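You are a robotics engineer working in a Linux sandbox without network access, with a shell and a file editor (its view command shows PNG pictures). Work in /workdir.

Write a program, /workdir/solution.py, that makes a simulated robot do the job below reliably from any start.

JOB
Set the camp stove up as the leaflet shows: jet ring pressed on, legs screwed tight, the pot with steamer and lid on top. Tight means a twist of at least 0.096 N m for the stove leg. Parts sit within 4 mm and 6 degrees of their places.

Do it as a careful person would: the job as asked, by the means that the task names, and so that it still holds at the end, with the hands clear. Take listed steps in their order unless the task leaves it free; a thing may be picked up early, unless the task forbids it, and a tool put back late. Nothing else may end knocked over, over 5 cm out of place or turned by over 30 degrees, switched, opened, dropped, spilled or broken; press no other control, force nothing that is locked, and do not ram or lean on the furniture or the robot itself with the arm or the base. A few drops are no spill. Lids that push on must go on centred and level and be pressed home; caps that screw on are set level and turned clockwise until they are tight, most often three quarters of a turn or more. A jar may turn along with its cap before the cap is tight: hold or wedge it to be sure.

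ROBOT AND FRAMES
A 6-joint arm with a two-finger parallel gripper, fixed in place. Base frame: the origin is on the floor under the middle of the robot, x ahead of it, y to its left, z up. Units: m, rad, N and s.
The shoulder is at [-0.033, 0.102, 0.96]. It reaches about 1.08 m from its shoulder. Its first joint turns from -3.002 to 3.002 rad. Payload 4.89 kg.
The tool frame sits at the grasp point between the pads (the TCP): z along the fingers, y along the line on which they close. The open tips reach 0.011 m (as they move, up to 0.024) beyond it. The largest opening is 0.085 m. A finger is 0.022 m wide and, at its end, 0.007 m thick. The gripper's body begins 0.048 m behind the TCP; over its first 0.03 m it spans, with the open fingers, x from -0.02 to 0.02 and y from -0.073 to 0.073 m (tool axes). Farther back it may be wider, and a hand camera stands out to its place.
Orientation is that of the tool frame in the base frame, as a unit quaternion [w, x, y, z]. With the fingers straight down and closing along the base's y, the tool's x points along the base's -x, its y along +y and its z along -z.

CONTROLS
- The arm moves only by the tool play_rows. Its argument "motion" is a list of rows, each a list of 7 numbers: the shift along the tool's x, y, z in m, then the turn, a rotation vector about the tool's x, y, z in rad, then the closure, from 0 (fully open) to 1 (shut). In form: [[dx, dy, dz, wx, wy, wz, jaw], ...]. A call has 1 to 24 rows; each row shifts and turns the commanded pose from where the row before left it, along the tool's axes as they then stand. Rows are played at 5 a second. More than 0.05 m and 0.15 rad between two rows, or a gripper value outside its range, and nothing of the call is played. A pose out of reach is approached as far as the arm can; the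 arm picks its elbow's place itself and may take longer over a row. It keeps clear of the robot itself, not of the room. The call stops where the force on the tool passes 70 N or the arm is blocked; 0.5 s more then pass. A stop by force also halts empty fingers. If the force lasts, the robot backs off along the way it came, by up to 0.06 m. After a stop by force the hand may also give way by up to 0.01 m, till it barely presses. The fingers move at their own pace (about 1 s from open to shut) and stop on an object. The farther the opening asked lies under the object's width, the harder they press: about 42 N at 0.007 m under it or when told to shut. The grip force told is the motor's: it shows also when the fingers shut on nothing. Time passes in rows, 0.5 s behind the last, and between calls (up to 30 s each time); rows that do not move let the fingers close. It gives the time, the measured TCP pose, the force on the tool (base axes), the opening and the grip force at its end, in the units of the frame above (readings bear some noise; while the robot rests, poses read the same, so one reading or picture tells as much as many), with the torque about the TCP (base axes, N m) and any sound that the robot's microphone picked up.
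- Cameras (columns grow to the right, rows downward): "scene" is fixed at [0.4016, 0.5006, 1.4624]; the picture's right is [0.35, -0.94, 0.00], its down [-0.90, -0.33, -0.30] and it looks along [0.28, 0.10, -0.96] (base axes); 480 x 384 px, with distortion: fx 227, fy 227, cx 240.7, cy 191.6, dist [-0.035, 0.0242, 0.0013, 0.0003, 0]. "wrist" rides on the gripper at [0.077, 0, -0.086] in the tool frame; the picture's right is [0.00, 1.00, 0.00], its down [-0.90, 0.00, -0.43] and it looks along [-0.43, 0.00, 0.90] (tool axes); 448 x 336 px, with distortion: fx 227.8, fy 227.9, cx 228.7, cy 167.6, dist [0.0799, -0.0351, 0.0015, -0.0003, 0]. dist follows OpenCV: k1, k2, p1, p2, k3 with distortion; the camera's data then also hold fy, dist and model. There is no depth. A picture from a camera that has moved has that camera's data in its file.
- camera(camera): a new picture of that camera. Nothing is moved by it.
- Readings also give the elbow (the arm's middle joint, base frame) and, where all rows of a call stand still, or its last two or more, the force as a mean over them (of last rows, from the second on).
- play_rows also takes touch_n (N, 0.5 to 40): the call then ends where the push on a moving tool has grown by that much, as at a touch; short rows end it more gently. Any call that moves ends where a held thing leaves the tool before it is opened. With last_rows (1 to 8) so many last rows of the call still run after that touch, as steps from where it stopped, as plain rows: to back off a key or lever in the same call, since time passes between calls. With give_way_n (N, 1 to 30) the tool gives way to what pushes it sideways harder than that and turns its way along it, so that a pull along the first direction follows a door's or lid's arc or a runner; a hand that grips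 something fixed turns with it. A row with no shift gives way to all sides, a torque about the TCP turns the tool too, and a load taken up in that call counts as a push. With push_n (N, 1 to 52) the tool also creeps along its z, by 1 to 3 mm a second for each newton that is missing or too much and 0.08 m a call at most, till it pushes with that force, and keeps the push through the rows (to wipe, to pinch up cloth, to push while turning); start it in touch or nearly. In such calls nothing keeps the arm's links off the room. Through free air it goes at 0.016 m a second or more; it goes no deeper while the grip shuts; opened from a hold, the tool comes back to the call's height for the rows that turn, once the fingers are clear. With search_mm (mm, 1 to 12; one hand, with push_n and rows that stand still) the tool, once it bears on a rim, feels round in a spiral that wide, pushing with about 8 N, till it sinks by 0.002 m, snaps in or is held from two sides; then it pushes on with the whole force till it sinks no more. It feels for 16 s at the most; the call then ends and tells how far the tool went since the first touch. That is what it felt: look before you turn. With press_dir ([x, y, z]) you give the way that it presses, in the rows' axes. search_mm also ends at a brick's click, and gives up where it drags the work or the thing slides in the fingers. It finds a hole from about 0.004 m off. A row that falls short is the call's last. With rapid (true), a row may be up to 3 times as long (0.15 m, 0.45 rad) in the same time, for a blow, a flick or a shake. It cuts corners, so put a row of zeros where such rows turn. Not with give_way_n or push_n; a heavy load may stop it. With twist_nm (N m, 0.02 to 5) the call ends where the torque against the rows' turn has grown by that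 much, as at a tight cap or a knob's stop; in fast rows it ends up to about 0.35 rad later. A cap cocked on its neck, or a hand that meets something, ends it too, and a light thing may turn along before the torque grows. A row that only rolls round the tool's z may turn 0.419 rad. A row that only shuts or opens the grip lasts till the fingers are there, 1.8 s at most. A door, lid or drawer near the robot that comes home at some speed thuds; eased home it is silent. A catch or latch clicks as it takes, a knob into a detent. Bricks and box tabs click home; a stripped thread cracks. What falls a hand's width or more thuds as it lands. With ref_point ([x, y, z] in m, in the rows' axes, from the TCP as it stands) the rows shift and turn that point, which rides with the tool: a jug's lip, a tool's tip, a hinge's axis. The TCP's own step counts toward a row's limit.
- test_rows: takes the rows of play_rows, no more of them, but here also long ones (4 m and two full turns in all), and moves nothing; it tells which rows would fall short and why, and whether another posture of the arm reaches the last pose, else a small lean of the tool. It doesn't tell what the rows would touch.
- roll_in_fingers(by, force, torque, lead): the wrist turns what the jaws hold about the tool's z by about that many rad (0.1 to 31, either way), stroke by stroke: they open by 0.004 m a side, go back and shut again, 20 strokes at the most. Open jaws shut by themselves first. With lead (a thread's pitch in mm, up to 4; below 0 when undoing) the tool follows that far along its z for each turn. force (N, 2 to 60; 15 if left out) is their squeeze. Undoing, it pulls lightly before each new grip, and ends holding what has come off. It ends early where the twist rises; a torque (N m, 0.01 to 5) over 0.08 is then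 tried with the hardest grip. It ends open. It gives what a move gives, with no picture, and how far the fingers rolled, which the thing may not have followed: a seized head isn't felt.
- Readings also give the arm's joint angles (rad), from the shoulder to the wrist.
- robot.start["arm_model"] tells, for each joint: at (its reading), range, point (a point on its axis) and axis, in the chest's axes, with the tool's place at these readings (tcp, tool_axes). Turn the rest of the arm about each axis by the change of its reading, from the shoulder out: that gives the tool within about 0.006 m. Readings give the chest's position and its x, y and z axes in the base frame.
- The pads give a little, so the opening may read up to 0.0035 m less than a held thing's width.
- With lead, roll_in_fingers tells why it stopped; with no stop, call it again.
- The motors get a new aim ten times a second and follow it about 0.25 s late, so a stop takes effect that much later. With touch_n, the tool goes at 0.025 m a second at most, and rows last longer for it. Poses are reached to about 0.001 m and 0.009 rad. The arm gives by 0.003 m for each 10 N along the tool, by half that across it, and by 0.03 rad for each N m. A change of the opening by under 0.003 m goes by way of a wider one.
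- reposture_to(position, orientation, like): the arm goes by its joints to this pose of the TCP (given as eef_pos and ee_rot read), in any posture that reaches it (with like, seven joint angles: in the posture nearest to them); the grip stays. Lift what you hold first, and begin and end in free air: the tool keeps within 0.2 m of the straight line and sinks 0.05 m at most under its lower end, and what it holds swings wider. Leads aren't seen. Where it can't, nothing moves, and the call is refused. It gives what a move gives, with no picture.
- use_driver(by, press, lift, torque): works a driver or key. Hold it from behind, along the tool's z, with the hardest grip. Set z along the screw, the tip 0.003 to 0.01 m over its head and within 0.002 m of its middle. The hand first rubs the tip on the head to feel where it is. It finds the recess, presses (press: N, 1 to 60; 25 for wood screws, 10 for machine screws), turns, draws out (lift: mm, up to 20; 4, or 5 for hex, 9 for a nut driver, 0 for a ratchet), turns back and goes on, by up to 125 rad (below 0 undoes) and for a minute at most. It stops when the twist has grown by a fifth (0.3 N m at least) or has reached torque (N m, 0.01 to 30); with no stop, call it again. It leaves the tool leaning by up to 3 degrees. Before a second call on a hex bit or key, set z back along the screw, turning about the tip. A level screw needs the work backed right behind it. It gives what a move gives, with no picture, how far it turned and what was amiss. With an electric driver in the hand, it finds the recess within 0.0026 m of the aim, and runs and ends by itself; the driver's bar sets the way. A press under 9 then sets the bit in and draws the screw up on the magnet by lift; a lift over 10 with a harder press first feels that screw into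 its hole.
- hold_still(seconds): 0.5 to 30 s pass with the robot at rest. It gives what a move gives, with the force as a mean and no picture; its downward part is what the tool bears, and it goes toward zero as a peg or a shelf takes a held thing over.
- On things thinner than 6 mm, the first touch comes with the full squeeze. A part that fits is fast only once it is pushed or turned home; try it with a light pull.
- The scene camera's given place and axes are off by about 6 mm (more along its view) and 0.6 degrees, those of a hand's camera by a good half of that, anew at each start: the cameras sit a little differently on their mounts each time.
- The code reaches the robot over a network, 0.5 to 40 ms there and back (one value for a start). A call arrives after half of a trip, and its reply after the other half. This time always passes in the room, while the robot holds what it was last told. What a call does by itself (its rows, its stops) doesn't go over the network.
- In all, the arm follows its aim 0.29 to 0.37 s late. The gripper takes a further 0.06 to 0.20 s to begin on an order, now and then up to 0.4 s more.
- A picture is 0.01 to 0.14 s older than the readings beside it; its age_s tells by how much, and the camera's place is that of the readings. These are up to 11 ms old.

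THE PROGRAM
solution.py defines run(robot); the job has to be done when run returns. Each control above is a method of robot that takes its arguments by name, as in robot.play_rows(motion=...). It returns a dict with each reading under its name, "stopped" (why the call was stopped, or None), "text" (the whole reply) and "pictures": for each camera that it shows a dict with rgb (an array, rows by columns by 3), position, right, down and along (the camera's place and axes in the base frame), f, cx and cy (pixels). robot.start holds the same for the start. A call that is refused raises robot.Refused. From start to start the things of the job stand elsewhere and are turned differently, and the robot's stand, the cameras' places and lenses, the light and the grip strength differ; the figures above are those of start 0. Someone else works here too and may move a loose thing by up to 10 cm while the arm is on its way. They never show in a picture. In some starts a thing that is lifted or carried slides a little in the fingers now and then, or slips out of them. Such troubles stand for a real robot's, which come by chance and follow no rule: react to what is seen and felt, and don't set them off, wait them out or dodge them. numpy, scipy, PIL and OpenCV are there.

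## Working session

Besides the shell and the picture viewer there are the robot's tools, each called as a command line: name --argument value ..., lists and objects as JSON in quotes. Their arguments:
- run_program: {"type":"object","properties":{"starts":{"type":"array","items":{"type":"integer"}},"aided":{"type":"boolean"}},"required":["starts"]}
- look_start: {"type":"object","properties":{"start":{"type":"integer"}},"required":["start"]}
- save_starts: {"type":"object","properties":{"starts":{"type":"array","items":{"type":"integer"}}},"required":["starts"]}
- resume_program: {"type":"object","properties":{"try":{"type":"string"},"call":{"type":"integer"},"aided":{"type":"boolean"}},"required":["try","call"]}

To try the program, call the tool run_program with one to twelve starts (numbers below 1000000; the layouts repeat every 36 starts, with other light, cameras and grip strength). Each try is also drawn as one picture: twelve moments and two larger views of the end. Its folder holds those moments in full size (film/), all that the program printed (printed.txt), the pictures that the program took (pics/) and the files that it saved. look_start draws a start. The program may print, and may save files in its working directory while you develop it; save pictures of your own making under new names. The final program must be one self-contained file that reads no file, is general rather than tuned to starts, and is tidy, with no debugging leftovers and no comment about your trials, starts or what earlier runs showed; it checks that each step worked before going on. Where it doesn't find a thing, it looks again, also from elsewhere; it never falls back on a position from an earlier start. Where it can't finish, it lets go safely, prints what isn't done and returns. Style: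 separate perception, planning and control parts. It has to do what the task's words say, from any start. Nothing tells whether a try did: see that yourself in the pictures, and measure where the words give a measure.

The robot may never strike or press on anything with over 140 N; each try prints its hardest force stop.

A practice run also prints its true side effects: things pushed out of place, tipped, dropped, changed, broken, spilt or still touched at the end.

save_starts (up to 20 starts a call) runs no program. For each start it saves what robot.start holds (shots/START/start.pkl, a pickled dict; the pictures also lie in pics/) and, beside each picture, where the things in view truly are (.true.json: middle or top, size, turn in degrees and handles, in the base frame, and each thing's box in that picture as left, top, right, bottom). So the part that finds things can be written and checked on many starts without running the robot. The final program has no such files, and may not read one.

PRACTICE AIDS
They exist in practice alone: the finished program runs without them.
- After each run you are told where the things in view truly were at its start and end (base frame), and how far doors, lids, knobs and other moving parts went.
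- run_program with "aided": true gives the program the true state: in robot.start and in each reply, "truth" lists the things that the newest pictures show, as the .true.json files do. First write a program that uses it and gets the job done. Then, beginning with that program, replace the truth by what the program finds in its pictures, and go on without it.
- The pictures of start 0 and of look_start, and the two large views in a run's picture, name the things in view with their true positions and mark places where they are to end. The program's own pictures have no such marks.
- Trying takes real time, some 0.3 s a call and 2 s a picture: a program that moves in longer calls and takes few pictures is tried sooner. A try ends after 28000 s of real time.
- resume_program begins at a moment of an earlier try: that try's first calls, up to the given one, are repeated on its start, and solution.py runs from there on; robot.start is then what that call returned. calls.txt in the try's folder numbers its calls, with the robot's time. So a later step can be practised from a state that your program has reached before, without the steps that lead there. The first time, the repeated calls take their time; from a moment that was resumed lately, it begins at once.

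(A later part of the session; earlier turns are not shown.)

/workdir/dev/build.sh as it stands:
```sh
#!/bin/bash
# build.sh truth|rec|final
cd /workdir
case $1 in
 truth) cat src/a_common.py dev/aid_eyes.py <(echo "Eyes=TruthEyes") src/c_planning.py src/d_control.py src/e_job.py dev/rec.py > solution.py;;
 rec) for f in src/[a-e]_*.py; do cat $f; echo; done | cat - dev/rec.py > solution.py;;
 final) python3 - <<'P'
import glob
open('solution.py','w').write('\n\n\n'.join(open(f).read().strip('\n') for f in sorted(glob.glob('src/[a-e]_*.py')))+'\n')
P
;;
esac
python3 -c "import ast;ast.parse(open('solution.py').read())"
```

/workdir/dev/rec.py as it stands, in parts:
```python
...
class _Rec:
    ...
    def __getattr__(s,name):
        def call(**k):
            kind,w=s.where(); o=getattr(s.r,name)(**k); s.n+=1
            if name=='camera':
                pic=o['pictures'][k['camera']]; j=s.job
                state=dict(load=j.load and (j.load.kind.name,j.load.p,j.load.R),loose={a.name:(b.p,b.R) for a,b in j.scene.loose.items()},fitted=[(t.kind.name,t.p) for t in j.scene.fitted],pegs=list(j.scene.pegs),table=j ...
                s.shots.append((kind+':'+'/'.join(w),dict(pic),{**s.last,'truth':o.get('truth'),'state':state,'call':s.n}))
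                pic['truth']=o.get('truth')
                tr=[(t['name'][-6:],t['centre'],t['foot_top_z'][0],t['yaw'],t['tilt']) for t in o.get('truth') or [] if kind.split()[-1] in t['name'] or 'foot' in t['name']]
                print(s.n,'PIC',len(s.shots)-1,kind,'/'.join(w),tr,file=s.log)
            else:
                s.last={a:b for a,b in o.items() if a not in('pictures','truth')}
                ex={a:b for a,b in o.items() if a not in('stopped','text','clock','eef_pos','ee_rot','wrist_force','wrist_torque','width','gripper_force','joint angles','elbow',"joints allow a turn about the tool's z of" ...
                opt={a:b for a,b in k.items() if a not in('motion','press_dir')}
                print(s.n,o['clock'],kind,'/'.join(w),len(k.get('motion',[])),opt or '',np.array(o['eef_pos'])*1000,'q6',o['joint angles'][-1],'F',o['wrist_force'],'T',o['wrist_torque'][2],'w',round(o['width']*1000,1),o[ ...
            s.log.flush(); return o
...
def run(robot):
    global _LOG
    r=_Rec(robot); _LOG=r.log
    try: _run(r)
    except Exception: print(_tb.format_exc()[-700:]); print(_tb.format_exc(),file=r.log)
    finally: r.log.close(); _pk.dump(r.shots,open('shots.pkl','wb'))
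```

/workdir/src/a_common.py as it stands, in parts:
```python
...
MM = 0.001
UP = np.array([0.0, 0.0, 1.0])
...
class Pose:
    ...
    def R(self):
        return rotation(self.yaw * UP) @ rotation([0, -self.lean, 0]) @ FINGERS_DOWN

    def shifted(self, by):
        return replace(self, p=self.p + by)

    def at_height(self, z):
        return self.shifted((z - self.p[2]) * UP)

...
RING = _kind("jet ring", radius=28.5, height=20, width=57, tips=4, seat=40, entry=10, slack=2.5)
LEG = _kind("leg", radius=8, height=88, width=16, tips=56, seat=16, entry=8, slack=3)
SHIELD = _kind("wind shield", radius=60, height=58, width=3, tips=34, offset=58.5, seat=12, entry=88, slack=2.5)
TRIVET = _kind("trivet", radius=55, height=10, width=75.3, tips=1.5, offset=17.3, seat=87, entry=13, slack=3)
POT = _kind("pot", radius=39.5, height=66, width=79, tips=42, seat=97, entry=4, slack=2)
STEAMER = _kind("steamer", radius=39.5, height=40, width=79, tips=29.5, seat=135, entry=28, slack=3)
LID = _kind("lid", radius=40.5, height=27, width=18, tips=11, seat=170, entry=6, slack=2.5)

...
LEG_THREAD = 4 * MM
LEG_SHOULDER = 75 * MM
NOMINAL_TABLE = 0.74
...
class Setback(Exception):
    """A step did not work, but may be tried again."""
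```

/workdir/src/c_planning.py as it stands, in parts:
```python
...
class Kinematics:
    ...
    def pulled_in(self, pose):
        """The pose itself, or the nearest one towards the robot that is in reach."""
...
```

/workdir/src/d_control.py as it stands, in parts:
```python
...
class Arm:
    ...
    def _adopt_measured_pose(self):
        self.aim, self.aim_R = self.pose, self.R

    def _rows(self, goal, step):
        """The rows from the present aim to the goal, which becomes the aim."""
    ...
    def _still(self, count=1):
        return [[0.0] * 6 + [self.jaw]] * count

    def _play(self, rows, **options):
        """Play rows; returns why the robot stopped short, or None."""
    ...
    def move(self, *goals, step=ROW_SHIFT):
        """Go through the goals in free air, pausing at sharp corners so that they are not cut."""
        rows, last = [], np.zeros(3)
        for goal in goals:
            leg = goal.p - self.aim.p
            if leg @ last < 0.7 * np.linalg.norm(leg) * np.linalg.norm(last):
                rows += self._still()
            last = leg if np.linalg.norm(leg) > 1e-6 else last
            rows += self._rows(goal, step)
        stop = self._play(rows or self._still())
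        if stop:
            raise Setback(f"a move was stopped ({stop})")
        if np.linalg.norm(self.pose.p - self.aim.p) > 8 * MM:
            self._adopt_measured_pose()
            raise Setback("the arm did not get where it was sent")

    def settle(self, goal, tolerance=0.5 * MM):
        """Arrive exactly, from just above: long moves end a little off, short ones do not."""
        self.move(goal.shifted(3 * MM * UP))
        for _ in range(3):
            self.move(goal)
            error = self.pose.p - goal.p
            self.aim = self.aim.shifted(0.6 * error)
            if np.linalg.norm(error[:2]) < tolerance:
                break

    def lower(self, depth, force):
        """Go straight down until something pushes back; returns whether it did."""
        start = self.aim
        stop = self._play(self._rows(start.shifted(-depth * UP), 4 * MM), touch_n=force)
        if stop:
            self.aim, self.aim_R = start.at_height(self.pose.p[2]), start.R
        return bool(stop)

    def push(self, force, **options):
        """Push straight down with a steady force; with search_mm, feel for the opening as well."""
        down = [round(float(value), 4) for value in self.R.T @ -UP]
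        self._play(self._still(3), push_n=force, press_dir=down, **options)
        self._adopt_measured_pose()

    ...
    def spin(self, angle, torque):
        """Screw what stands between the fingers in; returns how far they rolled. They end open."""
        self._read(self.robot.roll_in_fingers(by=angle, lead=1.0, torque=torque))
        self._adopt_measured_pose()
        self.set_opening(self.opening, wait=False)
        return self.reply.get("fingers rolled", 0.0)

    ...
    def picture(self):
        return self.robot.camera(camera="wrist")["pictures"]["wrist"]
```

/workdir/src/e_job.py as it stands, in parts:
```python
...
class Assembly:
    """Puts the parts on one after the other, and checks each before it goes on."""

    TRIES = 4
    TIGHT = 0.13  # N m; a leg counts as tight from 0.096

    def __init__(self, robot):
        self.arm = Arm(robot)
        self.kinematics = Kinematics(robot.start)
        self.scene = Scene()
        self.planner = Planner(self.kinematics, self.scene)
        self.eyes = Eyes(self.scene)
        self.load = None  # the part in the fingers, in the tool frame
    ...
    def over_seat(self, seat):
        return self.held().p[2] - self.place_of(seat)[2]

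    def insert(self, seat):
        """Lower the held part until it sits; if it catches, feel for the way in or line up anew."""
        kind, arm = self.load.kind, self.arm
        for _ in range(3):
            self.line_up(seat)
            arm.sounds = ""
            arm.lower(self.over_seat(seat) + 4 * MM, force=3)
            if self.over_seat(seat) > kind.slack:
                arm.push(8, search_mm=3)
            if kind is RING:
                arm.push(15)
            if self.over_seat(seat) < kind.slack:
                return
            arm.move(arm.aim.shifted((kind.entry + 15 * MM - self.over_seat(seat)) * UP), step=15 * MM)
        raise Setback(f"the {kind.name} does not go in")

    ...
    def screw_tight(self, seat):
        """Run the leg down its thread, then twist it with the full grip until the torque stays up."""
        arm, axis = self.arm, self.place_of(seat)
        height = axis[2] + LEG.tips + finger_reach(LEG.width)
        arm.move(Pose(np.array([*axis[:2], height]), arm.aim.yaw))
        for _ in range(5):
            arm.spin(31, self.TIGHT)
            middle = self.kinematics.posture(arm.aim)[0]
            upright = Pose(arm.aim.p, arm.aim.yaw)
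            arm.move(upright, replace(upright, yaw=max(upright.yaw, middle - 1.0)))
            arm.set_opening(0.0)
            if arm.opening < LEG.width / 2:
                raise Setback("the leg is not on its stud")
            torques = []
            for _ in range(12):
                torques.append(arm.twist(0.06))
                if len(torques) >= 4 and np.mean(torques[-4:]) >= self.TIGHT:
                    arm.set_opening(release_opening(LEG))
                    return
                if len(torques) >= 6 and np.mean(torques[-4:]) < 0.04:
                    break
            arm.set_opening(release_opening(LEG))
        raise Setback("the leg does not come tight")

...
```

View /workdir/v/a.png

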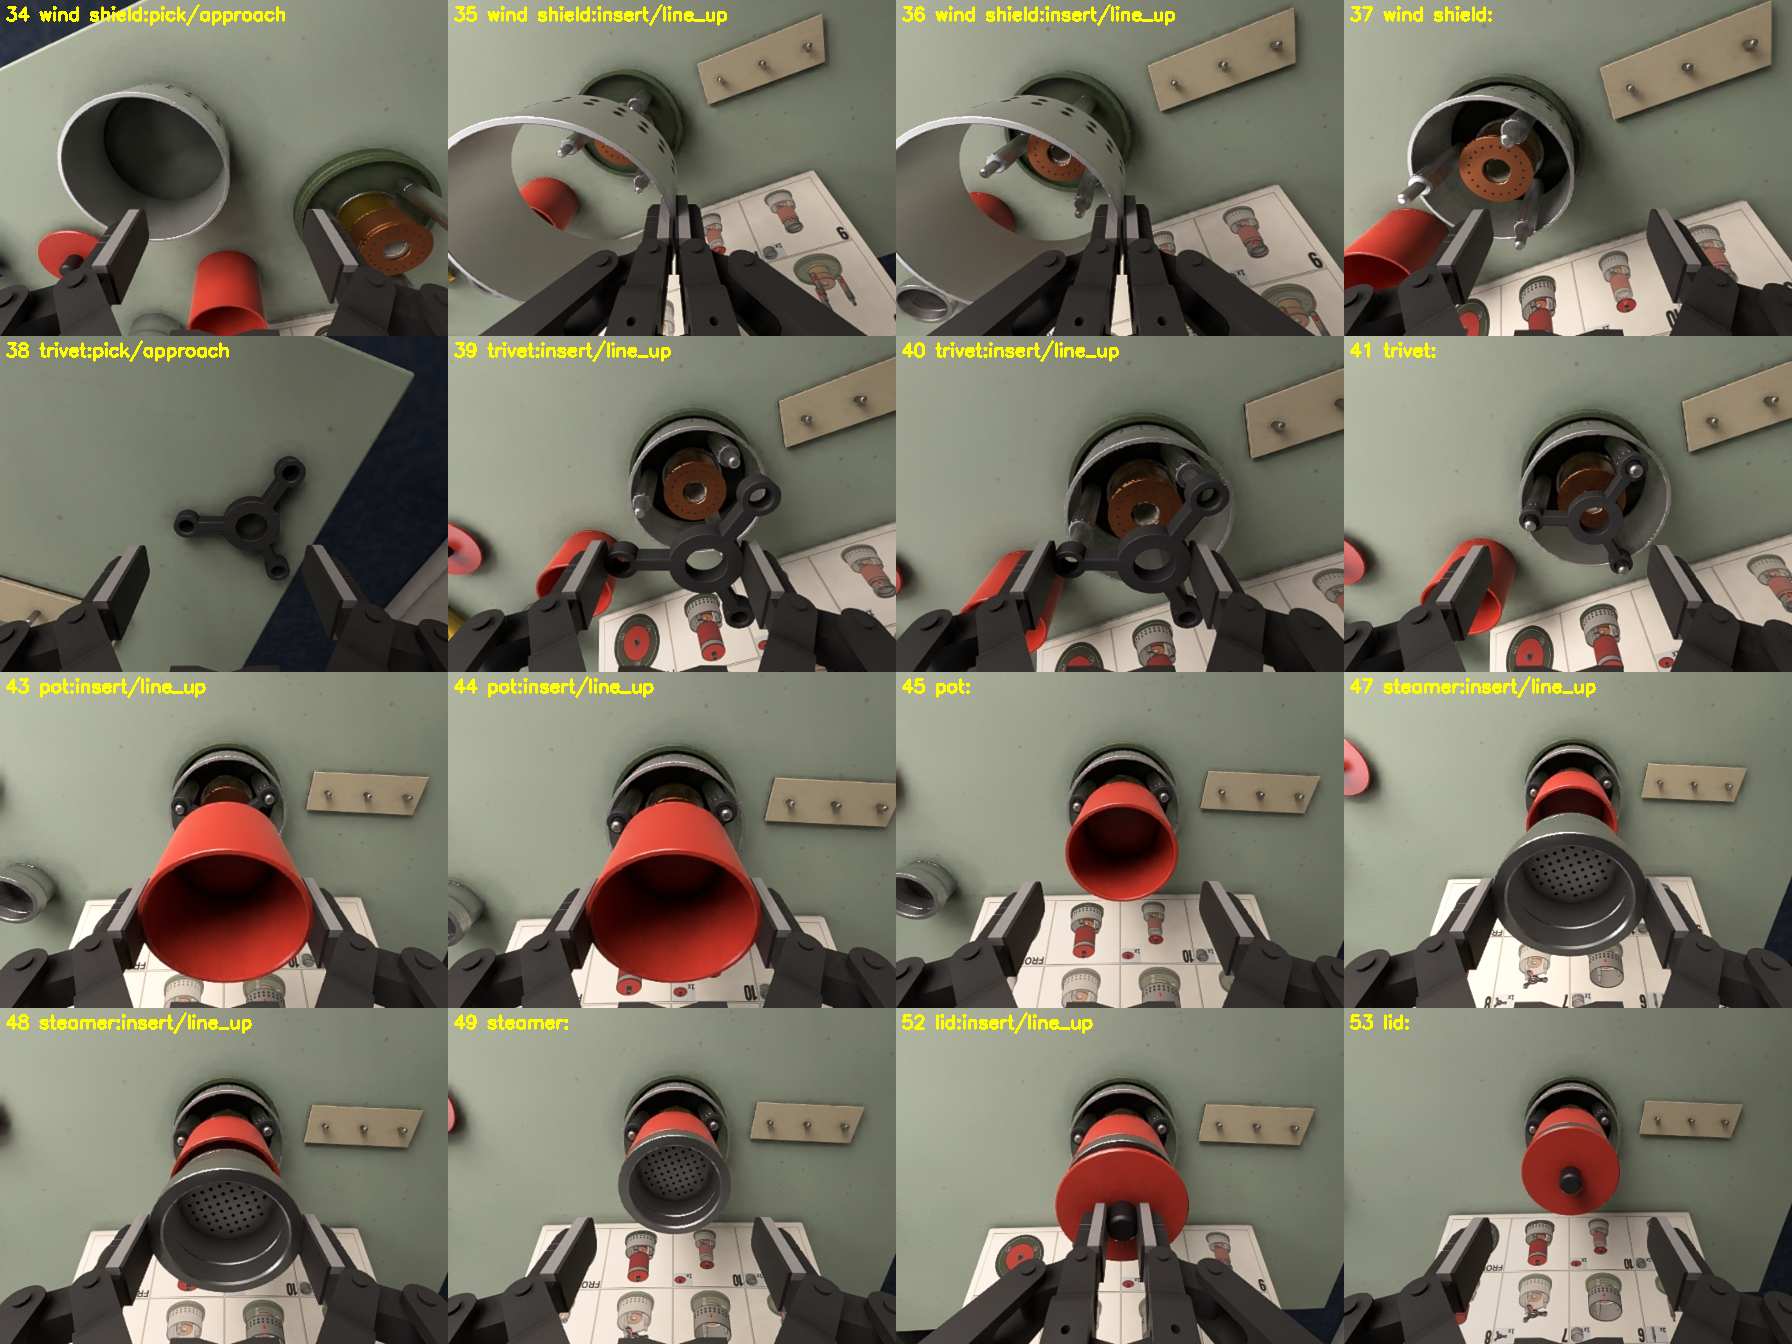

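```bash
cd /workdir; python3 - <<'E'
import re
def sub(f,a,b,n=1):
    s=open(f).read(); assert a in s,(f,a); open(f,'w').write(s.replace(a,b))
A='src/a_common.py';J='src/e_job.py';D='src/d_control.py'
sub(A,'tips=56, seat=16','tips=53, seat=16')
sub(A,'seat=87, entry=13','seat=82, entry=18')
sub(A,'seat=97, entry=4','seat=92, entry=8')
sub(A,'tips=29.5, seat=135, entry=28','tips=28, seat=132, entry=26')
sub(A,'seat=170, entry=6','seat=165, entry=7')
sub(A,'LEG_SHOULDER = 75','LEG_SHOULDER = 70')
sub(J,'''                arm.push(8, search_mm=3)
            if kind is RING:
                arm.push(15)
''','''                arm.feel_in()
            if kind in (RING, LID):
                arm.lower(self.over_seat(seat) + 6 * MM, force=12 if kind is RING else 6, step=2 * MM)
''')
sub(D,'def lower(self, depth, force):','def lower(self, depth, force, step=4 * MM):')
sub(D,'start.shifted(-depth * UP), 4 * MM)','start.shifted(-depth * UP), step)')
sub(D,'''    def push(self, force, **options):
        """Push straight down with a steady force; with search_mm, feel for the opening as well."""''','''    def feel_in(self):
        """Push straight down lightly and feel round until the held part finds its opening."""''')
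sub(D,'push_n=force, press_dir=down, **options)','push_n=8, press_dir=down, search_mm=3)')
sub(D,'''        stop = self._play(rows or self._still())
        if stop:
            raise Setback(f"a move was stopped ({stop})")
        if np.linalg.norm(self.pose.p - self.aim.p) > 8 * MM:
            self._adopt_measured_pose()
            raise Setback("the arm did not get where it was sent")
''','''        for _ in range(3):
            stop = self._play(rows or self._still())
            if stop:
                raise Setback(f"a move was stopped ({stop})")
            if np.linalg.norm(self.pose.p - self.aim.p) < 5 * MM:
                return
            self._adopt_measured_pose()
            rows = self._rows(goals[-1], step)
        self._adopt_measured_pose()
        raise Setback("the arm did not get where it was sent")
''')
sub(D,'''"""Screw what stands between the fingers in; returns how far they rolled. They end open."""''','''"""Screw in what stands between the fingers; returns whether the torque rose. They end open."""''')
sub(D,'return self.reply.get("fingers rolled", 0.0)','return bool(self.reply["stopped"])')
sub(J,'''            arm.spin(31, self.TIGHT)
''','''            if not arm.spin(31, 0.13):
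                arm.spin(10, 0.13)
''')
sub(J,'TIGHT = 0.13 ','TIGHT = 0.11 ')
sub(J,'if len(torques) >= 4 and np.mean(torques[-4:]) >= self.TIGHT:','if len(torques) >= 6 and np.mean(torques[-5:]) >= self.TIGHT:')
sub('dev/rec.py',"except Exception: print(_tb.format_exc()[-700:]); print(_tb.format_exc(),file=r.log)","""except Exception as e:
        print('EXC',r.n,repr(e)[:200]); print(_tb.format_exc(),file=r.log)
        try:
            a=r.job.arm; a.picture(); a.move(r.job.kinematics.pulled_in(a.aim.at_height(1.03))); a.picture()
        except Exception: pass""")
sub('dev/rec.py',"o['stopped'] or '',ex or ''","(o['stopped'] or '')[:60],{a:b for a,b in ex.items() if not a.startswith('stopped')} or ''")
E
dev/build.sh truth
```

```text
(no output)
```

run_program --starts '[72,87,94,97,84,93,86,75,85,100,106,103]' --aided true

```text
start 72: the program ran to its end; ended at 674 s after 294 calls; force stops 0; side effects: none; picture: runs/016_start72/film.png
truly, at the start (base frame, m): stove foot middle [0.595, 0.602, 0.751], turned -53.0 degrees; brass burner middle [0.43, 0.572, 0.758], turned 69.0 degrees; wick tube middle [0.508, 0.453, 0.76], turned 3.0 degrees; wind shield middle [0.601, 0.389, 0.769], turned -47.0 degrees; trivet middle [0.412, 0.717, 0.745], turned -66.0 degrees; enamel pot middle [0.725, 0.499, 0.773], turned -80.0 degrees; steamer basket middle [0.827, 0.429, 0.76], turned -150.0 degrees; pot lid middle [0.747, 0.336, 0.753], turned 110.0 degrees; jet ring middle [0.306, 0.654, 0.75], turned -60.0 degrees; stove leg middle [0.509, 0.821, 0.789], turned -68.0 degrees; stove leg middle [0.527, 0.777, 0.789], turned -68.0 degrees; stove leg middle [0.545, 0.732, 0.789], turned -68.0 degrees
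truly, at the end (base frame, m): stove foot middle [0.595, 0.602, 0.751], turned -54.0 degrees; brass burner middle [0.595, 0.601, 0.77], turned 45.0 degrees; wind shield middle [0.596, 0.603, 0.781], turned -77.0 degrees; trivet middle [0.604, 0.609, 0.827], turned -54.0 degrees; enamel pot middle [0.594, 0.604, 0.865], turned -68.0 degrees; steamer basket middle [0.595, 0.603, 0.892], turned -127.0 degrees; pot lid middle [0.594, 0.603, 0.919], turned 132.0 degrees; jet ring middle [0.595, 0.601, 0.79], turned -83.0 degrees; stove leg middle [0.599, 0.557, 0.796], turned -83.0 degrees; stove leg middle [0.554, 0.62, 0.796], turned -76.0 degrees; leaflet middle [0.814, 0.766, 0.873], turned -43.0 degrees; leg holder middle [0.527, 0.777, 0.748], turned -68.0 degrees

start 87: the program ran to its end; ended at 695 s after 302 calls; force stops 0; side effects: none; picture: runs/016_start87/film.png
truly, at the start (base frame, m): stove foot middle [0.69, 0.631, 0.751], turned -51.0 degrees; brass burner middle [0.589, 0.552, 0.758], turned -127.0 degrees; wick tube middle [0.493, 0.56, 0.76], turned -18.0 degrees; wind shield middle [0.617, 0.361, 0.769], turned 37.0 degrees; trivet middle [0.379, 0.666, 0.745], turned 120.0 degrees; enamel pot middle [0.806, 0.534, 0.773], turned -170.0 degrees; steamer basket middle [0.938, 0.437, 0.76], turned 11.0 degrees; pot lid middle [0.745, 0.28, 0.753], turned 152.0 degrees; jet ring middle [0.735, 0.426, 0.75], turned 87.0 degrees; stove leg middle [0.524, 0.768, 0.789], turned -37.0 degrees; stove leg middle [0.563, 0.739, 0.789], turned -37.0 degrees; stove leg middle [0.601, 0.71, 0.789], turned -37.0 degrees
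truly, at the end (base frame, m): stove foot middle [0.659, 0.598, 0.751], turned -51.0 degrees; wind shield middle [0.66, 0.599, 0.781], turned 18.0 degrees; trivet middle [0.648, 0.602, 0.827], turned 70.0 degrees; enamel pot middle [0.659, 0.598, 0.865], turned -160.0 degrees; steamer basket middle [0.659, 0.598, 0.892], turned 30.0 degrees; pot lid middle [0.659, 0.598, 0.919], turned 171.0 degrees; jet ring middle [0.659, 0.599, 0.79], turned 101.0 degrees; stove leg middle [0.666, 0.553, 0.796], turned -11.0 degrees; stove leg middle [0.617, 0.614, 0.796], turned -135.0 degrees; leaflet middle [0.846, 0.763, 0.873], turned -45.0 degrees; leg holder middle [0.562, 0.739, 0.748], turned -37.0 degrees

start 94: the program ran to its end; ended at 683 s after 296 calls; force stops 0; side effects: none; picture: runs/016_start94/film.png
truly, at the start (base frame, m): stove foot middle [0.636, 0.636, 0.751], turned -45.0 degrees; brass burner middle [0.495, 0.561, 0.758], turned -28.0 degrees; wick tube middle [0.316, 0.764, 0.76], turned 123.0 degrees; wind shield middle [0.654, 0.433, 0.769], turned -143.0 degrees; trivet middle [0.531, 0.854, 0.745], turned 38.0 degrees; enamel pot middle [0.763, 0.571, 0.773], turned -21.0 degrees; steamer basket middle [0.827, 0.451, 0.76], turned -111.0 degrees; pot lid middle [0.758, 0.331, 0.753], turned -82.0 degrees; jet ring middle [0.625, 0.809, 0.75], turned -51.0 degrees; stove leg middle [0.439, 0.737, 0.789], turned -17.0 degrees; stove leg middle [0.485, 0.723, 0.789], turned -17.0 degrees; stove leg middle [0.531, 0.709, 0.789], turned -17.0 degrees
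truly, at the end (base frame, m): stove foot middle [0.626, 0.626, 0.751], turned -44.0 degrees; wind shield middle [0.626, 0.627, 0.781], turned -161.0 degrees; trivet middle [0.616, 0.629, 0.827], turned 76.0 degrees; enamel pot middle [0.627, 0.627, 0.865], turned -12.0 degrees; steamer basket middle [0.626, 0.626, 0.892], turned -94.0 degrees; pot lid middle [0.625, 0.626, 0.919], turned -60.0 degrees; stove leg middle [0.583, 0.637, 0.796], turned -56.0 degrees; stove leg middle [0.638, 0.583, 0.796], turned 17.0 degrees; leg holder middle [0.485, 0.723, 0.748], turned -17.0 degrees; leaflet middle [0.821, 0.851, 0.873], turned -44.0 degrees

start 97: the program ran to its end; ended at 694 s after 301 calls; force stops 0; side effects: none; picture: runs/016_start97/film.png
truly, at the start (base frame, m): stove foot middle [0.709, 0.562, 0.751], turned -56.0 degrees; brass burner middle [0.553, 0.431, 0.758], turned -165.0 degrees; wick tube middle [0.454, 0.523, 0.76], turned -45.0 degrees; wind shield middle [0.651, 0.301, 0.769], turned 67.0 degrees; trivet middle [0.541, 0.869, 0.745], turned -5.0 degrees; enamel pot middle [0.845, 0.427, 0.773], turned -138.0 degrees; steamer basket middle [0.974, 0.389, 0.76], turned -115.0 degrees; pot lid middle [0.795, 0.216, 0.753], turned -72.0 degrees; jet ring middle [0.445, 0.652, 0.75], turned -24.0 degrees; stove leg middle [0.542, 0.696, 0.789], turned -49.0 degrees; stove leg middle [0.574, 0.66, 0.789], turned -49.0 degrees; stove leg middle [0.606, 0.624, 0.789], turned -49.0 degrees; leg holder middle [0.574, 0.66, 0.748], turned -49.0 degrees
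truly, at the end (base frame, m): stove foot middle [0.7, 0.553, 0.751], turned -59.0 degrees; wind shield middle [0.7, 0.554, 0.781], turned 40.0 degrees; trivet middle [0.709, 0.559, 0.827], turned -59.0 degrees; enamel pot middle [0.701, 0.553, 0.865], turned -126.0 degrees; steamer basket middle [0.701, 0.554, 0.892], turned -97.0 degrees; pot lid middle [0.701, 0.553, 0.919], turned -47.0 degrees; jet ring middle [0.7, 0.553, 0.79], turned -41.0 degrees; stove leg middle [0.7, 0.508, 0.796], turned -22.0 degrees; stove leg middle [0.66, 0.575, 0.796], turned -148.0 degrees; leaflet middle [0.832, 0.721, 0.873], turned -46.0 degrees; leg holder middle [0.574, 0.66, 0.748], turned -49.0 degrees

start 84: the program ran to its end; ended at 686 s after 291 calls; force stops 0; side effects: none; picture: runs/016_start84/film.png
truly, at the start (base frame, m): stove foot middle [0.65, 0.61, 0.751], turned -8.0 degrees; brass burner middle [0.459, 0.575, 0.758], turned -137.0 degrees; wick tube middle [0.272, 0.693, 0.76], turned 44.0 degrees; wind shield middle [0.535, 0.42, 0.769], turned 106.0 degrees; trivet middle [0.368, 0.847, 0.745], turned -5.0 degrees; enamel pot middle [0.925, 0.501, 0.773], turned -53.0 degrees; steamer basket middle [0.793, 0.423, 0.76], turned -67.0 degrees; pot lid middle [0.707, 0.291, 0.753], turned -58.0 degrees; jet ring middle [0.425, 0.67, 0.75], turned -76.0 degrees; stove leg middle [0.475, 0.806, 0.789], turned -50.0 degrees; stove leg middle [0.506, 0.77, 0.789], turned -50.0 degrees; stove leg middle [0.537, 0.733, 0.789], turned -50.0 degrees; breakfast muesli pack middle [0.815, 0.225, 0.756], turned -47.0 degrees; snack peanut pack middle [0.875, 0.158, 0.752], turned -42.0 degrees; small brown carton left bottom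 flap middle [0.981, 0.045, 0.749], turned to 0.0 degrees (shut 90.0, open 0.0)
truly, at the end (base frame, m): stove foot middle [0.651, 0.609, 0.751], turned -9.0 degrees; wind shield middle [0.651, 0.609, 0.781], turned 117.0 degrees; trivet middle [0.652, 0.62, 0.827], turned -9.0 degrees; enamel pot middle [0.651, 0.609, 0.865], turned -37.0 degrees; steamer basket middle [0.651, 0.61, 0.892], turned -51.0 degrees; pot lid middle [0.651, 0.609, 0.919], turned -36.0 degrees; stove leg middle [0.609, 0.593, 0.796], turned -66.0 degrees; stove leg middle [0.686, 0.58, 0.796], turned -83.0 degrees; leaflet middle [0.757, 0.816, 0.873], turned -48.0 degrees; leg holder middle [0.506, 0.77, 0.748], turned -50.0 degrees
truly, parts that move: small brown carton left bottom flap turns from 90 (shut) to 0 (open) degrees: 0 at the start, 0 to 0 on the way, 0 at the end

start 93: the program ran to its end; ended at 653 s after 289 calls; force stops 0; side effects: none; picture: runs/016_start93/film.png
truly, at the start (base frame, m): stove foot middle [0.74, 0.491, 0.751], turned -147.0 degrees; brass burner middle [0.631, 0.816, 0.758], turned 175.0 degrees; wick tube middle [0.486, 0.406, 0.76], turned 156.0 degrees; wind shield middle [0.681, 0.288, 0.769], turned -163.0 degrees; trivet middle [0.425, 0.647, 0.745], turned 4.0 degrees; enamel pot middle [0.873, 0.387, 0.773], turned -132.0 degrees; steamer basket middle [0.963, 0.308, 0.76], turned -77.0 degrees; pot lid middle [0.829, 0.215, 0.753], turned 71.0 degrees; jet ring middle [0.544, 0.589, 0.75], turned -69.0 degrees; stove leg middle [0.612, 0.686, 0.789], turned -35.0 degrees; stove leg middle [0.651, 0.659, 0.789], turned -35.0 degrees; stove leg middle [0.691, 0.631, 0.789], turned -35.0 degrees
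truly, at the end (base frame, m): stove foot middle [0.74, 0.49, 0.751], turned -148.0 degrees; wind shield middle [0.74, 0.488, 0.781], turned -157.0 degrees; trivet middle [0.746, 0.5, 0.827], turned -28.0 degrees; enamel pot middle [0.74, 0.489, 0.865], turned -122.0 degrees; steamer basket middle [0.74, 0.49, 0.892], turned -61.0 degrees; pot lid middle [0.741, 0.49, 0.919], turned 91.0 degrees; jet ring middle [0.741, 0.491, 0.79], turned -85.0 degrees; stove leg middle [0.761, 0.529, 0.796], turned -6.0 degrees; stove leg middle [0.764, 0.452, 0.796], turned -97.0 degrees; stove leg middle [0.695, 0.488, 0.796], turned -58.0 degrees; leaflet middle [0.926, 0.613, 0.873], turned -44.0 degrees; leg holder middle [0.651, 0.659, 0.748], turned -35.0 degrees

start 86: the program ran to its end; ended at 650 s after 284 calls; force stops 0; side effects: none; picture: runs/016_start86/film.png
truly, at the start (base frame, m): stove foot middle [0.551, 0.439, 0.751], turned 47.0 degrees; brass burner middle [0.408, 0.501, 0.758], turned 141.0 degrees; wick tube middle [0.456, 0.558, 0.76], turned -141.0 degrees; wind shield middle [0.724, 0.381, 0.769], turned -37.0 degrees; trivet middle [0.394, 0.645, 0.745], turned 75.0 degrees; enamel pot middle [0.7, 0.563, 0.773], turned -27.0 degrees; steamer basket middle [0.937, 0.338, 0.76], turned -144.0 degrees; pot lid middle [0.787, 0.214, 0.753], turned -143.0 degrees; jet ring middle [0.591, 0.833, 0.75], turned -136.0 degrees; stove leg middle [0.557, 0.684, 0.789], turned -49.0 degrees; stove leg middle [0.588, 0.648, 0.789], turned -49.0 degrees; stove leg middle [0.62, 0.611, 0.789], turned -49.0 degrees; leg holder middle [0.588, 0.648, 0.748], turned -49.0 degrees
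truly, at the end (base frame, m): stove foot middle [0.55, 0.439, 0.751], turned 47.0 degrees; wind shield middle [0.549, 0.44, 0.781], turned -80.0 degrees; trivet middle [0.542, 0.448, 0.827], turned 48.0 degrees; enamel pot middle [0.551, 0.439, 0.865], turned -26.0 degrees; steamer basket middle [0.55, 0.439, 0.892], turned -124.0 degrees; pot lid middle [0.549, 0.44, 0.919], turned -117.0 degrees; jet ring middle [0.55, 0.44, 0.79], turned -106.0 degrees; stove leg middle [0.541, 0.395, 0.796], turned -48.0 degrees; stove leg middle [0.517, 0.47, 0.796], turned -9.0 degrees; leg holder middle [0.587, 0.648, 0.748], turned -49.0 degrees; leaflet middle [0.833, 0.692, 0.873], turned -45.0 degrees

start 75: the program ran to its end; ended at 661 s after 287 calls; force stops 0; side effects: none; picture: runs/016_start75/film.png
truly, at the start (base frame, m): stove foot middle [0.565, 0.578, 0.751], turned -43.0 degrees; brass burner middle [0.429, 0.537, 0.758], turned -70.0 degrees; wick tube middle [0.492, 0.483, 0.76], turned 60.0 degrees; wind shield middle [0.602, 0.392, 0.769], turned -40.0 degrees; trivet middle [0.319, 0.715, 0.745], turned -9.0 degrees; enamel pot middle [0.696, 0.472, 0.773], turned -50.0 degrees; steamer basket middle [0.776, 0.36, 0.76], turned -167.0 degrees; pot lid middle [0.691, 0.255, 0.753], turned 16.0 degrees; jet ring middle [0.404, 0.633, 0.75], turned 141.0 degrees; stove leg middle [0.526, 0.802, 0.789], turned -54.0 degrees; stove leg middle [0.554, 0.763, 0.789], turned -54.0 degrees; stove leg middle [0.583, 0.724, 0.789], turned -54.0 degrees
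truly, at the end (base frame, m): stove foot middle [0.564, 0.578, 0.751], turned -44.0 degrees; wind shield middle [0.563, 0.578, 0.781], turned -61.0 degrees; trivet middle [0.572, 0.586, 0.827], turned -44.0 degrees; enamel pot middle [0.564, 0.578, 0.865], turned -34.0 degrees; steamer basket middle [0.564, 0.578, 0.892], turned -144.0 degrees; pot lid middle [0.564, 0.577, 0.919], turned 42.0 degrees; stove leg middle [0.577, 0.534, 0.796], turned -68.0 degrees; stove leg middle [0.521, 0.588, 0.796], turned -72.0 degrees; leaflet middle [0.763, 0.763, 0.873], turned -45.0 degrees; leg holder middle [0.554, 0.763, 0.748], turned -54.0 degrees

start 85: the program ran to its end; ended at 637 s after 271 calls; force stops 0; side effects: none; picture: runs/016_start85/film.png
truly, at the start (base frame, m): stove foot middle [0.692, 0.605, 0.751], turned 117.0 degrees; brass burner middle [0.458, 0.543, 0.758], turned -145.0 degrees; wick tube middle [0.587, 0.402, 0.76], turned -73.0 degrees; wind shield middle [0.71, 0.341, 0.769], turned -71.0 degrees; trivet middle [0.412, 0.776, 0.745], turned 58.0 degrees; enamel pot middle [0.789, 0.482, 0.773], turned -43.0 degrees; steamer basket middle [0.922, 0.455, 0.76], turned -22.0 degrees; pot lid middle [0.552, 0.49, 0.753], turned -143.0 degrees; jet ring middle [0.383, 0.639, 0.75], turned -143.0 degrees; stove leg middle [0.465, 0.693, 0.789], turned -55.0 degrees; stove leg middle [0.493, 0.654, 0.789], turned -55.0 degrees; stove leg middle [0.52, 0.615, 0.789], turned -55.0 degrees
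truly, at the end (base frame, m): stove foot middle [0.682, 0.596, 0.751], turned 117.0 degrees; brass burner middle [0.683, 0.597, 0.77], turned -167.0 degrees; wind shield middle [0.681, 0.596, 0.781], turned -45.0 degrees; trivet middle [0.682, 0.607, 0.827], turned -3.0 degrees; enamel pot middle [0.683, 0.595, 0.865], turned -35.0 degrees; steamer basket middle [0.909, 0.414, 0.76], turned -25.0 degrees; pot lid middle [0.552, 0.49, 0.753], turned -143.0 degrees; jet ring middle [0.683, 0.597, 0.79], turned -163.0 degrees; stove leg middle [0.642, 0.576, 0.796], turned -70.0 degrees; stove leg middle [0.72, 0.572, 0.796], turned -145.0 degrees; stove leg middle [0.684, 0.641, 0.796], turned -62.0 degrees; trail meal pack middle [0.962, 0.299, 0.753], turned -43.0 degrees; leaflet middle [0.803, 0.779, 0.873], turned -45.0 degrees; breakfast muesli pack middle [0.85, 0.189, 0.756], turned -47.0 degrees; mini lunch box middle [1.021, 0.231, 0.759], turned -48.0 degrees; snack peanut pack middle [0.91, 0.122, 0.752], turned -42.0 degrees
EXC 267 Setback('a move was stopped (stopped in row 8: the held thing left the tool; the commanded pose is now the measured one)')

start 100: the program ran to its end; ended at 653 s after 290 calls; force stops 0; side effects: none; picture: runs/016_start100/film.png
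truly, at the start (base frame, m): stove foot middle [0.679, 0.509, 0.751], turned 52.0 degrees; brass burner middle [0.535, 0.559, 0.758], turned -42.0 degrees; wick tube middle [0.589, 0.431, 0.76], turned 71.0 degrees; wind shield middle [0.629, 0.294, 0.769], turned -44.0 degrees; trivet middle [0.381, 0.614, 0.745], turned 177.0 degrees; enamel pot middle [0.837, 0.431, 0.773], turned 54.0 degrees; steamer basket middle [0.94, 0.389, 0.76], turned -135.0 degrees; pot lid middle [0.812, 0.276, 0.753], turned 149.0 degrees; jet ring middle [0.462, 0.733, 0.75], turned 127.0 degrees; stove leg middle [0.573, 0.729, 0.789], turned -39.0 degrees; stove leg middle [0.61, 0.698, 0.789], turned -39.0 degrees; stove leg middle [0.647, 0.668, 0.789], turned -39.0 degrees
truly, at the end (base frame, m): stove foot middle [0.679, 0.509, 0.751], turned 53.0 degrees; brass burner middle [0.679, 0.509, 0.77], turned -67.0 degrees; wind shield middle [0.68, 0.51, 0.781], turned -78.0 degrees; trivet middle [0.677, 0.498, 0.827], turned 173.0 degrees; enamel pot middle [0.679, 0.509, 0.865], turned 65.0 degrees; steamer basket middle [0.679, 0.509, 0.892], turned -120.0 degrees; pot lid middle [0.678, 0.508, 0.919], turned 168.0 degrees; jet ring middle [0.679, 0.509, 0.79], turned 106.0 degrees; stove leg middle [0.673, 0.464, 0.796], turned -27.0 degrees; stove leg middle [0.643, 0.536, 0.796], turned -105.0 degrees; leaflet middle [0.819, 0.705, 0.873], turned -48.0 degrees; leg holder middle [0.61, 0.699, 0.748], turned -39.0 degrees

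start 106: the program ran to its end; ended at 626 s after 282 calls; force stops 0; side effects: none; picture: runs/016_start106/film.png
truly, at the start (base frame, m): stove foot middle [0.345, 0.683, 0.751], turned -36.0 degrees; brass burner middle [0.243, 0.549, 0.758], turned -100.0 degrees; wick tube middle [0.137, 0.648, 0.76], turned 153.0 degrees; wind shield middle [0.333, 0.456, 0.769], turned -50.0 degrees; trivet middle [0.117, 0.783, 0.745], turned 33.0 degrees; enamel pot middle [0.457, 0.552, 0.773], turned -70.0 degrees; steamer basket middle [0.654, 0.628, 0.76], turned -58.0 degrees; pot lid middle [0.513, 0.422, 0.753], turned 0.0 degrees; jet ring middle [0.198, 0.956, 0.75], turned 48.0 degrees; stove leg middle [0.214, 0.863, 0.789], turned -57.0 degrees; stove leg middle [0.24, 0.822, 0.789], turned -57.0 degrees; stove leg middle [0.266, 0.782, 0.789], turned -57.0 degrees
truly, at the end (base frame, m): stove foot middle [0.345, 0.683, 0.751], turned -36.0 degrees; wind shield middle [0.345, 0.683, 0.781], turned -83.0 degrees; trivet middle [0.352, 0.691, 0.827], turned -36.0 degrees; enamel pot middle [0.345, 0.682, 0.865], turned -56.0 degrees; steamer basket middle [0.346, 0.683, 0.892], turned -37.0 degrees; pot lid middle [0.346, 0.683, 0.919], turned 25.0 degrees; stove leg middle [0.364, 0.642, 0.796], turned -27.0 degrees; stove leg middle [0.301, 0.688, 0.796], turned -124.0 degrees; leaflet middle [0.485, 0.887, 0.873], turned -46.0 degrees; leg holder middle [0.24, 0.822, 0.748], turned -57.0 degrees
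truly, parts that move: small brown carton left bottom flap turns from 90 (shut) to 0 (open) degrees: 0 at the start, 0 to 0 on the way, 0 at the end; small brown carton left wall turns from 90 (shut) to 0 (open) degrees: 2 at the start, 2 to 2 on the way, 2 at the end; small brown carton left top flap turns from 90 (shut) to 0 (open) degrees: 0 at the start, 0 to 0 on the way, 0 at the end; small brown carton front top flap turns from 90 (shut) to 0 (open) degrees: 0 at the start, 0 to 0 on the way, 0 at the end

start 103: the program ran to its end; ended at 694 s after 301 calls; force stops 0; side effects: none; picture: runs/016_start103/film.png
truly, at the start (base frame, m): stove foot middle [0.718, 0.492, 0.751], turned 26.0 degrees; brass burner middle [0.613, 0.35, 0.758], turned -9.0 degrees; wick tube middle [0.578, 0.444, 0.76], turned 122.0 degrees; wind shield middle [0.762, 0.302, 0.769], turned 139.0 degrees; trivet middle [0.437, 0.655, 0.745], turned 41.0 degrees; enamel pot middle [0.888, 0.415, 0.773], turned -82.0 degrees; steamer basket middle [0.951, 0.292, 0.76], turned 6.0 degrees; pot lid middle [0.856, 0.205, 0.753], turned -15.0 degrees; jet ring middle [0.559, 0.584, 0.75], turned -72.0 degrees; stove leg middle [0.587, 0.716, 0.789], turned -48.0 degrees; stove leg middle [0.619, 0.68, 0.789], turned -48.0 degrees; stove leg middle [0.65, 0.644, 0.789], turned -48.0 degrees
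truly, at the end (base frame, m): stove foot middle [0.717, 0.491, 0.751], turned 27.0 degrees; wind shield middle [0.717, 0.49, 0.781], turned -157.0 degrees; trivet middle [0.712, 0.503, 0.827], turned 27.0 degrees; enamel pot middle [0.717, 0.491, 0.865], turned -72.0 degrees; steamer basket middle [0.716, 0.491, 0.892], turned 25.0 degrees; pot lid middle [0.716, 0.492, 0.919], turned 8.0 degrees; jet ring middle [0.717, 0.492, 0.79], turned -85.0 degrees; stove leg middle [0.693, 0.454, 0.796], turned -51.0 degrees; stove leg middle [0.697, 0.532, 0.796], turned -25.0 degrees; leaflet middle [0.909, 0.687, 0.873], turned -45.0 degrees; leg holder middle [0.619, 0.68, 0.748], turned -48.0 degrees
```

```bash
cd /workdir; grep -v "^ \|^Trace\|^$" runs/016_start85/log.txt | tail -n 12 | cut -c1-260
cat > dev/events.py <<'E'
import pickle,sys,glob,re,numpy as np
sys.path.insert(0,'.')
from scipy.spatial.transform import Rotation as Rot
NM={'burner':'brass burner','wick tube':'wick tube','jet ring':'jet ring','leg':'stove leg','wind shield':'wind shield','trivet':'trivet','pot':'enamel pot','steamer':'steamer basket','lid':'pot lid'}
for d in sorted(glob.glob(sys.argv[1])):
    sh=pickle.load(open(d+'/shots.pkl','rb')); out=[]; first={}
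    for n,p,o in sh:
        for t in o['truth'] or []:
            if t['name']=='stove leg': continue
            c=np.array(t['centre'])
            if t['name'] in first and abs(t['foot_top_z'][0]-.74)<.002 and np.linalg.norm(c-first[t['name']])>.006: out.append(f"MOVED {t['name']} {np.linalg.norm(c-first[t['name']])*1000:.0f} @{n}")
            first[t['name']]=c
        ld=o['state'] and o['state']['load']
        if ld and o['truth']:
            q=o['ee_rot']; R=Rot.from_quat([*q[1:],q[0]]).as_matrix(); P=np.array(o['eef_pos'])+R@ld[1]
            c=[t for t in o['truth'] if t['name']==NM[ld[0]]]
            if c:
                t=min(c,key=lambda t:np.linalg.norm(np.array(t['centre'][:2])-P[:2])); e=np.array([*t['centre'][:2],t['foot_top_z'][0]])-P
                if ld[0]=='trivet': e[:2]-=.0115*np.array([np.cos(np.radians(t['yaw']+90)),np.sin(np.radians(t['yaw']+90))])
                if np.linalg.norm(e)>.002 or t['tilt']>1: out.append(f"held {ld[0]} {np.round(R.T@e*1000,1)} tilt {t['tilt']}")
    L=open(d+'/log.txt').read().splitlines()
    se=[re.match(r'\d+ [\d.]+ (\w+)',l).group(1) for l in L if 'search_mm' in l]
    print(d[-9:],'search:',se,'|','; '.join(out))
E
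python3 dev/events.py 'runs/016*'
```

```text
261 626.9 steamer pick/close_on 1  [919.9 454.1 803.1] q6 -0.145 F [0.0, 1.2, 0.2] T 0.01 w 85.5  
262 627.7 steamer pick/close_on 1  [919.9 454.3 799.8] q6 -0.145 F [0.5, -0.3, -1.0] T 0.03 w 85.5  
263 628.6 steamer pick/close_on 1  [919.6 453.2 799.8] q6 -0.147 F [0.5, 0.7, -0.3] T 0.04 w 85.5  
264 630.2 steamer pick/close_on 5 {'touch_n': 5} [918.8 453.5 782.9] q6 -0.147 F [-0.2, -0.3, 0.1] T -0.02 w 85.5  
265 632.1 steamer pick/close_on 1  [918.4 453.6 783.3] q6 -0.145 F [-0.2, -0.4, 0.3] T 0.0 w 78.9  
266 633.2 steamer pick 2  [917.9 454.  806.8] q6 -0.145 F [0.1, -0.2, -0.3] T -0.02 w 78.9  
267 635.3 steamer insert/line_up/travel 11  [859.3 466.5 984.5] q6 -0.154 F [-2.1, 2.5, 1.1] T -0.06 w 0.0 stopped in row 8: the held thing left the tool; the commande {'heard': 'thud'}
<run_path>.Setback: a move was stopped (stopped in row 8: the held thing left the tool; the commanded pose is now the measured one)
268 PIC 50 steamer  [('e foot', [0.682, 0.596, 0.751], 0.74, 117.0, 0), ('basket', [0.909, 0.414, 0.76], 0.74, -25.0, 0)]
269 636.1 steamer  1  [ 863.5  463.6 1029.9] q6 -0.154 F [0.5, 0.2, 0.2] T 0.03 w 0.0  
270 637.0 steamer  1  [ 859.   466.5 1030.7] q6 -0.157 F [0.8, 0.4, -0.3] T 0.01 w 0.0  
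271 PIC 51 steamer  [('e foot', [0.682, 0.596, 0.751], 0.74, 117.0, 0), ('basket', [0.909, 0.414, 0.76], 0.74, -25.0, 0)]
_start100 search: ['wick', 'leg'] | MOVED brass burner 42 @burner:pick/approach; MOVED brass burner 13 @burner:pick/approach/find_again/look_at
_start103 search: ['burner', 'jet', 'leg', 'leg', 'trivet'] | MOVED brass burner 25 @burner:pick/approach; MOVED brass burner 48 @burner:pick/approach/find_again/look_at; held leg [0.4 0.5 2.7] tilt 0Traceback (most recent call last):
  File "/workdir/dev/events.py", line 11, in <module>
    if t['name'] in first and abs(t['foot_top_z'][0]-.74)<.002 and np.linalg.norm(c-first[t['name']])>.006: out.append(f"MOVED {t['name']} {np.linalg.norm(c-first[t['name']])*1000:.0f} @{n}")
                                  ~^^^^^^^^^^^^^^
KeyError: 'foot_top_z'
```

```bash
cd /workdir; for d in runs/016*; do echo -n "${d: -4} "; grep "screw_tight" $d/log.txt | awk '{for(i=1;i<=NF;i++){if($i=="T")t=$(i+1); if($i=="w")w=$(i+1)}; if($0~/by/){r=$0; sub(/.*rolled.: /,"",r); sub(/,.*/,"",r); printf "R%.1f ",r} else if(w<20) printf "%d,",t*100; } END{print ""}'; done
```

```text
t100 R18.5 R6.3 0,18,16,15,18,12,10,R17.5 R7.6 -1,17,13,17,9,8,7,13,18,R19.0 R5.4 1,14,15,18,16,12,16,
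t103 R18.0 R7.1 -2,20,15,13,4,6,14,20,R19.5 R5.3 -5,16,13,8,5,10,10,18,13,R18.9 R5.3 2,13,21,16,17,17,12,
t106 R18.5 R6.7 0,20,17,12,14,1,13,R17.5 R7.6 -1,20,17,14,9,7,11,R19.4 R5.4 1,11,6,12,17,19,13,
rt72 R18.5 R6.3 0,17,18,25,26,21,20,R18.5 R6.3 1,18,12,22,25,20,17,R18.5 R6.3 -1,15,20,22,22,25,17,
rt75 R18.5 R6.3 2,19,24,21,19,15,16,R18.5 R6.3 1,17,15,22,20,18,12,R18.5 R6.3 3,16,14,11,22,21,22,
rt84 R18.7 R5.5 0,11,17,18,22,18,12,R18.5 R6.3 -5,18,15,19,15,6,11,R18.5 R6.6 -3,17,20,20,17,14,13,
rt85 R18.7 R5.3 6,14,20,19,24,25,22,R17.5 R7.6 2,14,17,19,25,27,24,R18.5 R6.3 3,13,18,20,12,18,23,
rt86 R18.3 R6.7 4,16,17,23,19,15,11,R19.9 R4.9 -4,21,15,12,9,15,16,R18.9 R5.3 8,12,18,20,16,20,15,
rt87 R18.5 R6.3 1,4,20,15,21,27,21,R17.5 R7.5 3,15,13,19,22,20,24,R19.4 R5.3 -2,22,23,17,17,14,18,
rt93 R18.7 R5.3 4,19,17,15,18,18,16,R17.3 R7.6 2,13,15,12,11,16,16,R18.3 R6.7 1,19,23,14,14,14,10,
rt94 R18.5 R6.3 -4,19,25,33,26,17,16,R17.5 R7.5 0,18,15,18,19,14,14,R19.4 R5.4 0,22,19,20,12,14,23,
rt97 R18.5 R6.3 1,14,16,20,19,16,14,R17.5 R7.5 -3,17,15,17,12,10,13,R19.4 R5.3 1,19,16,15,16,16,9,
```

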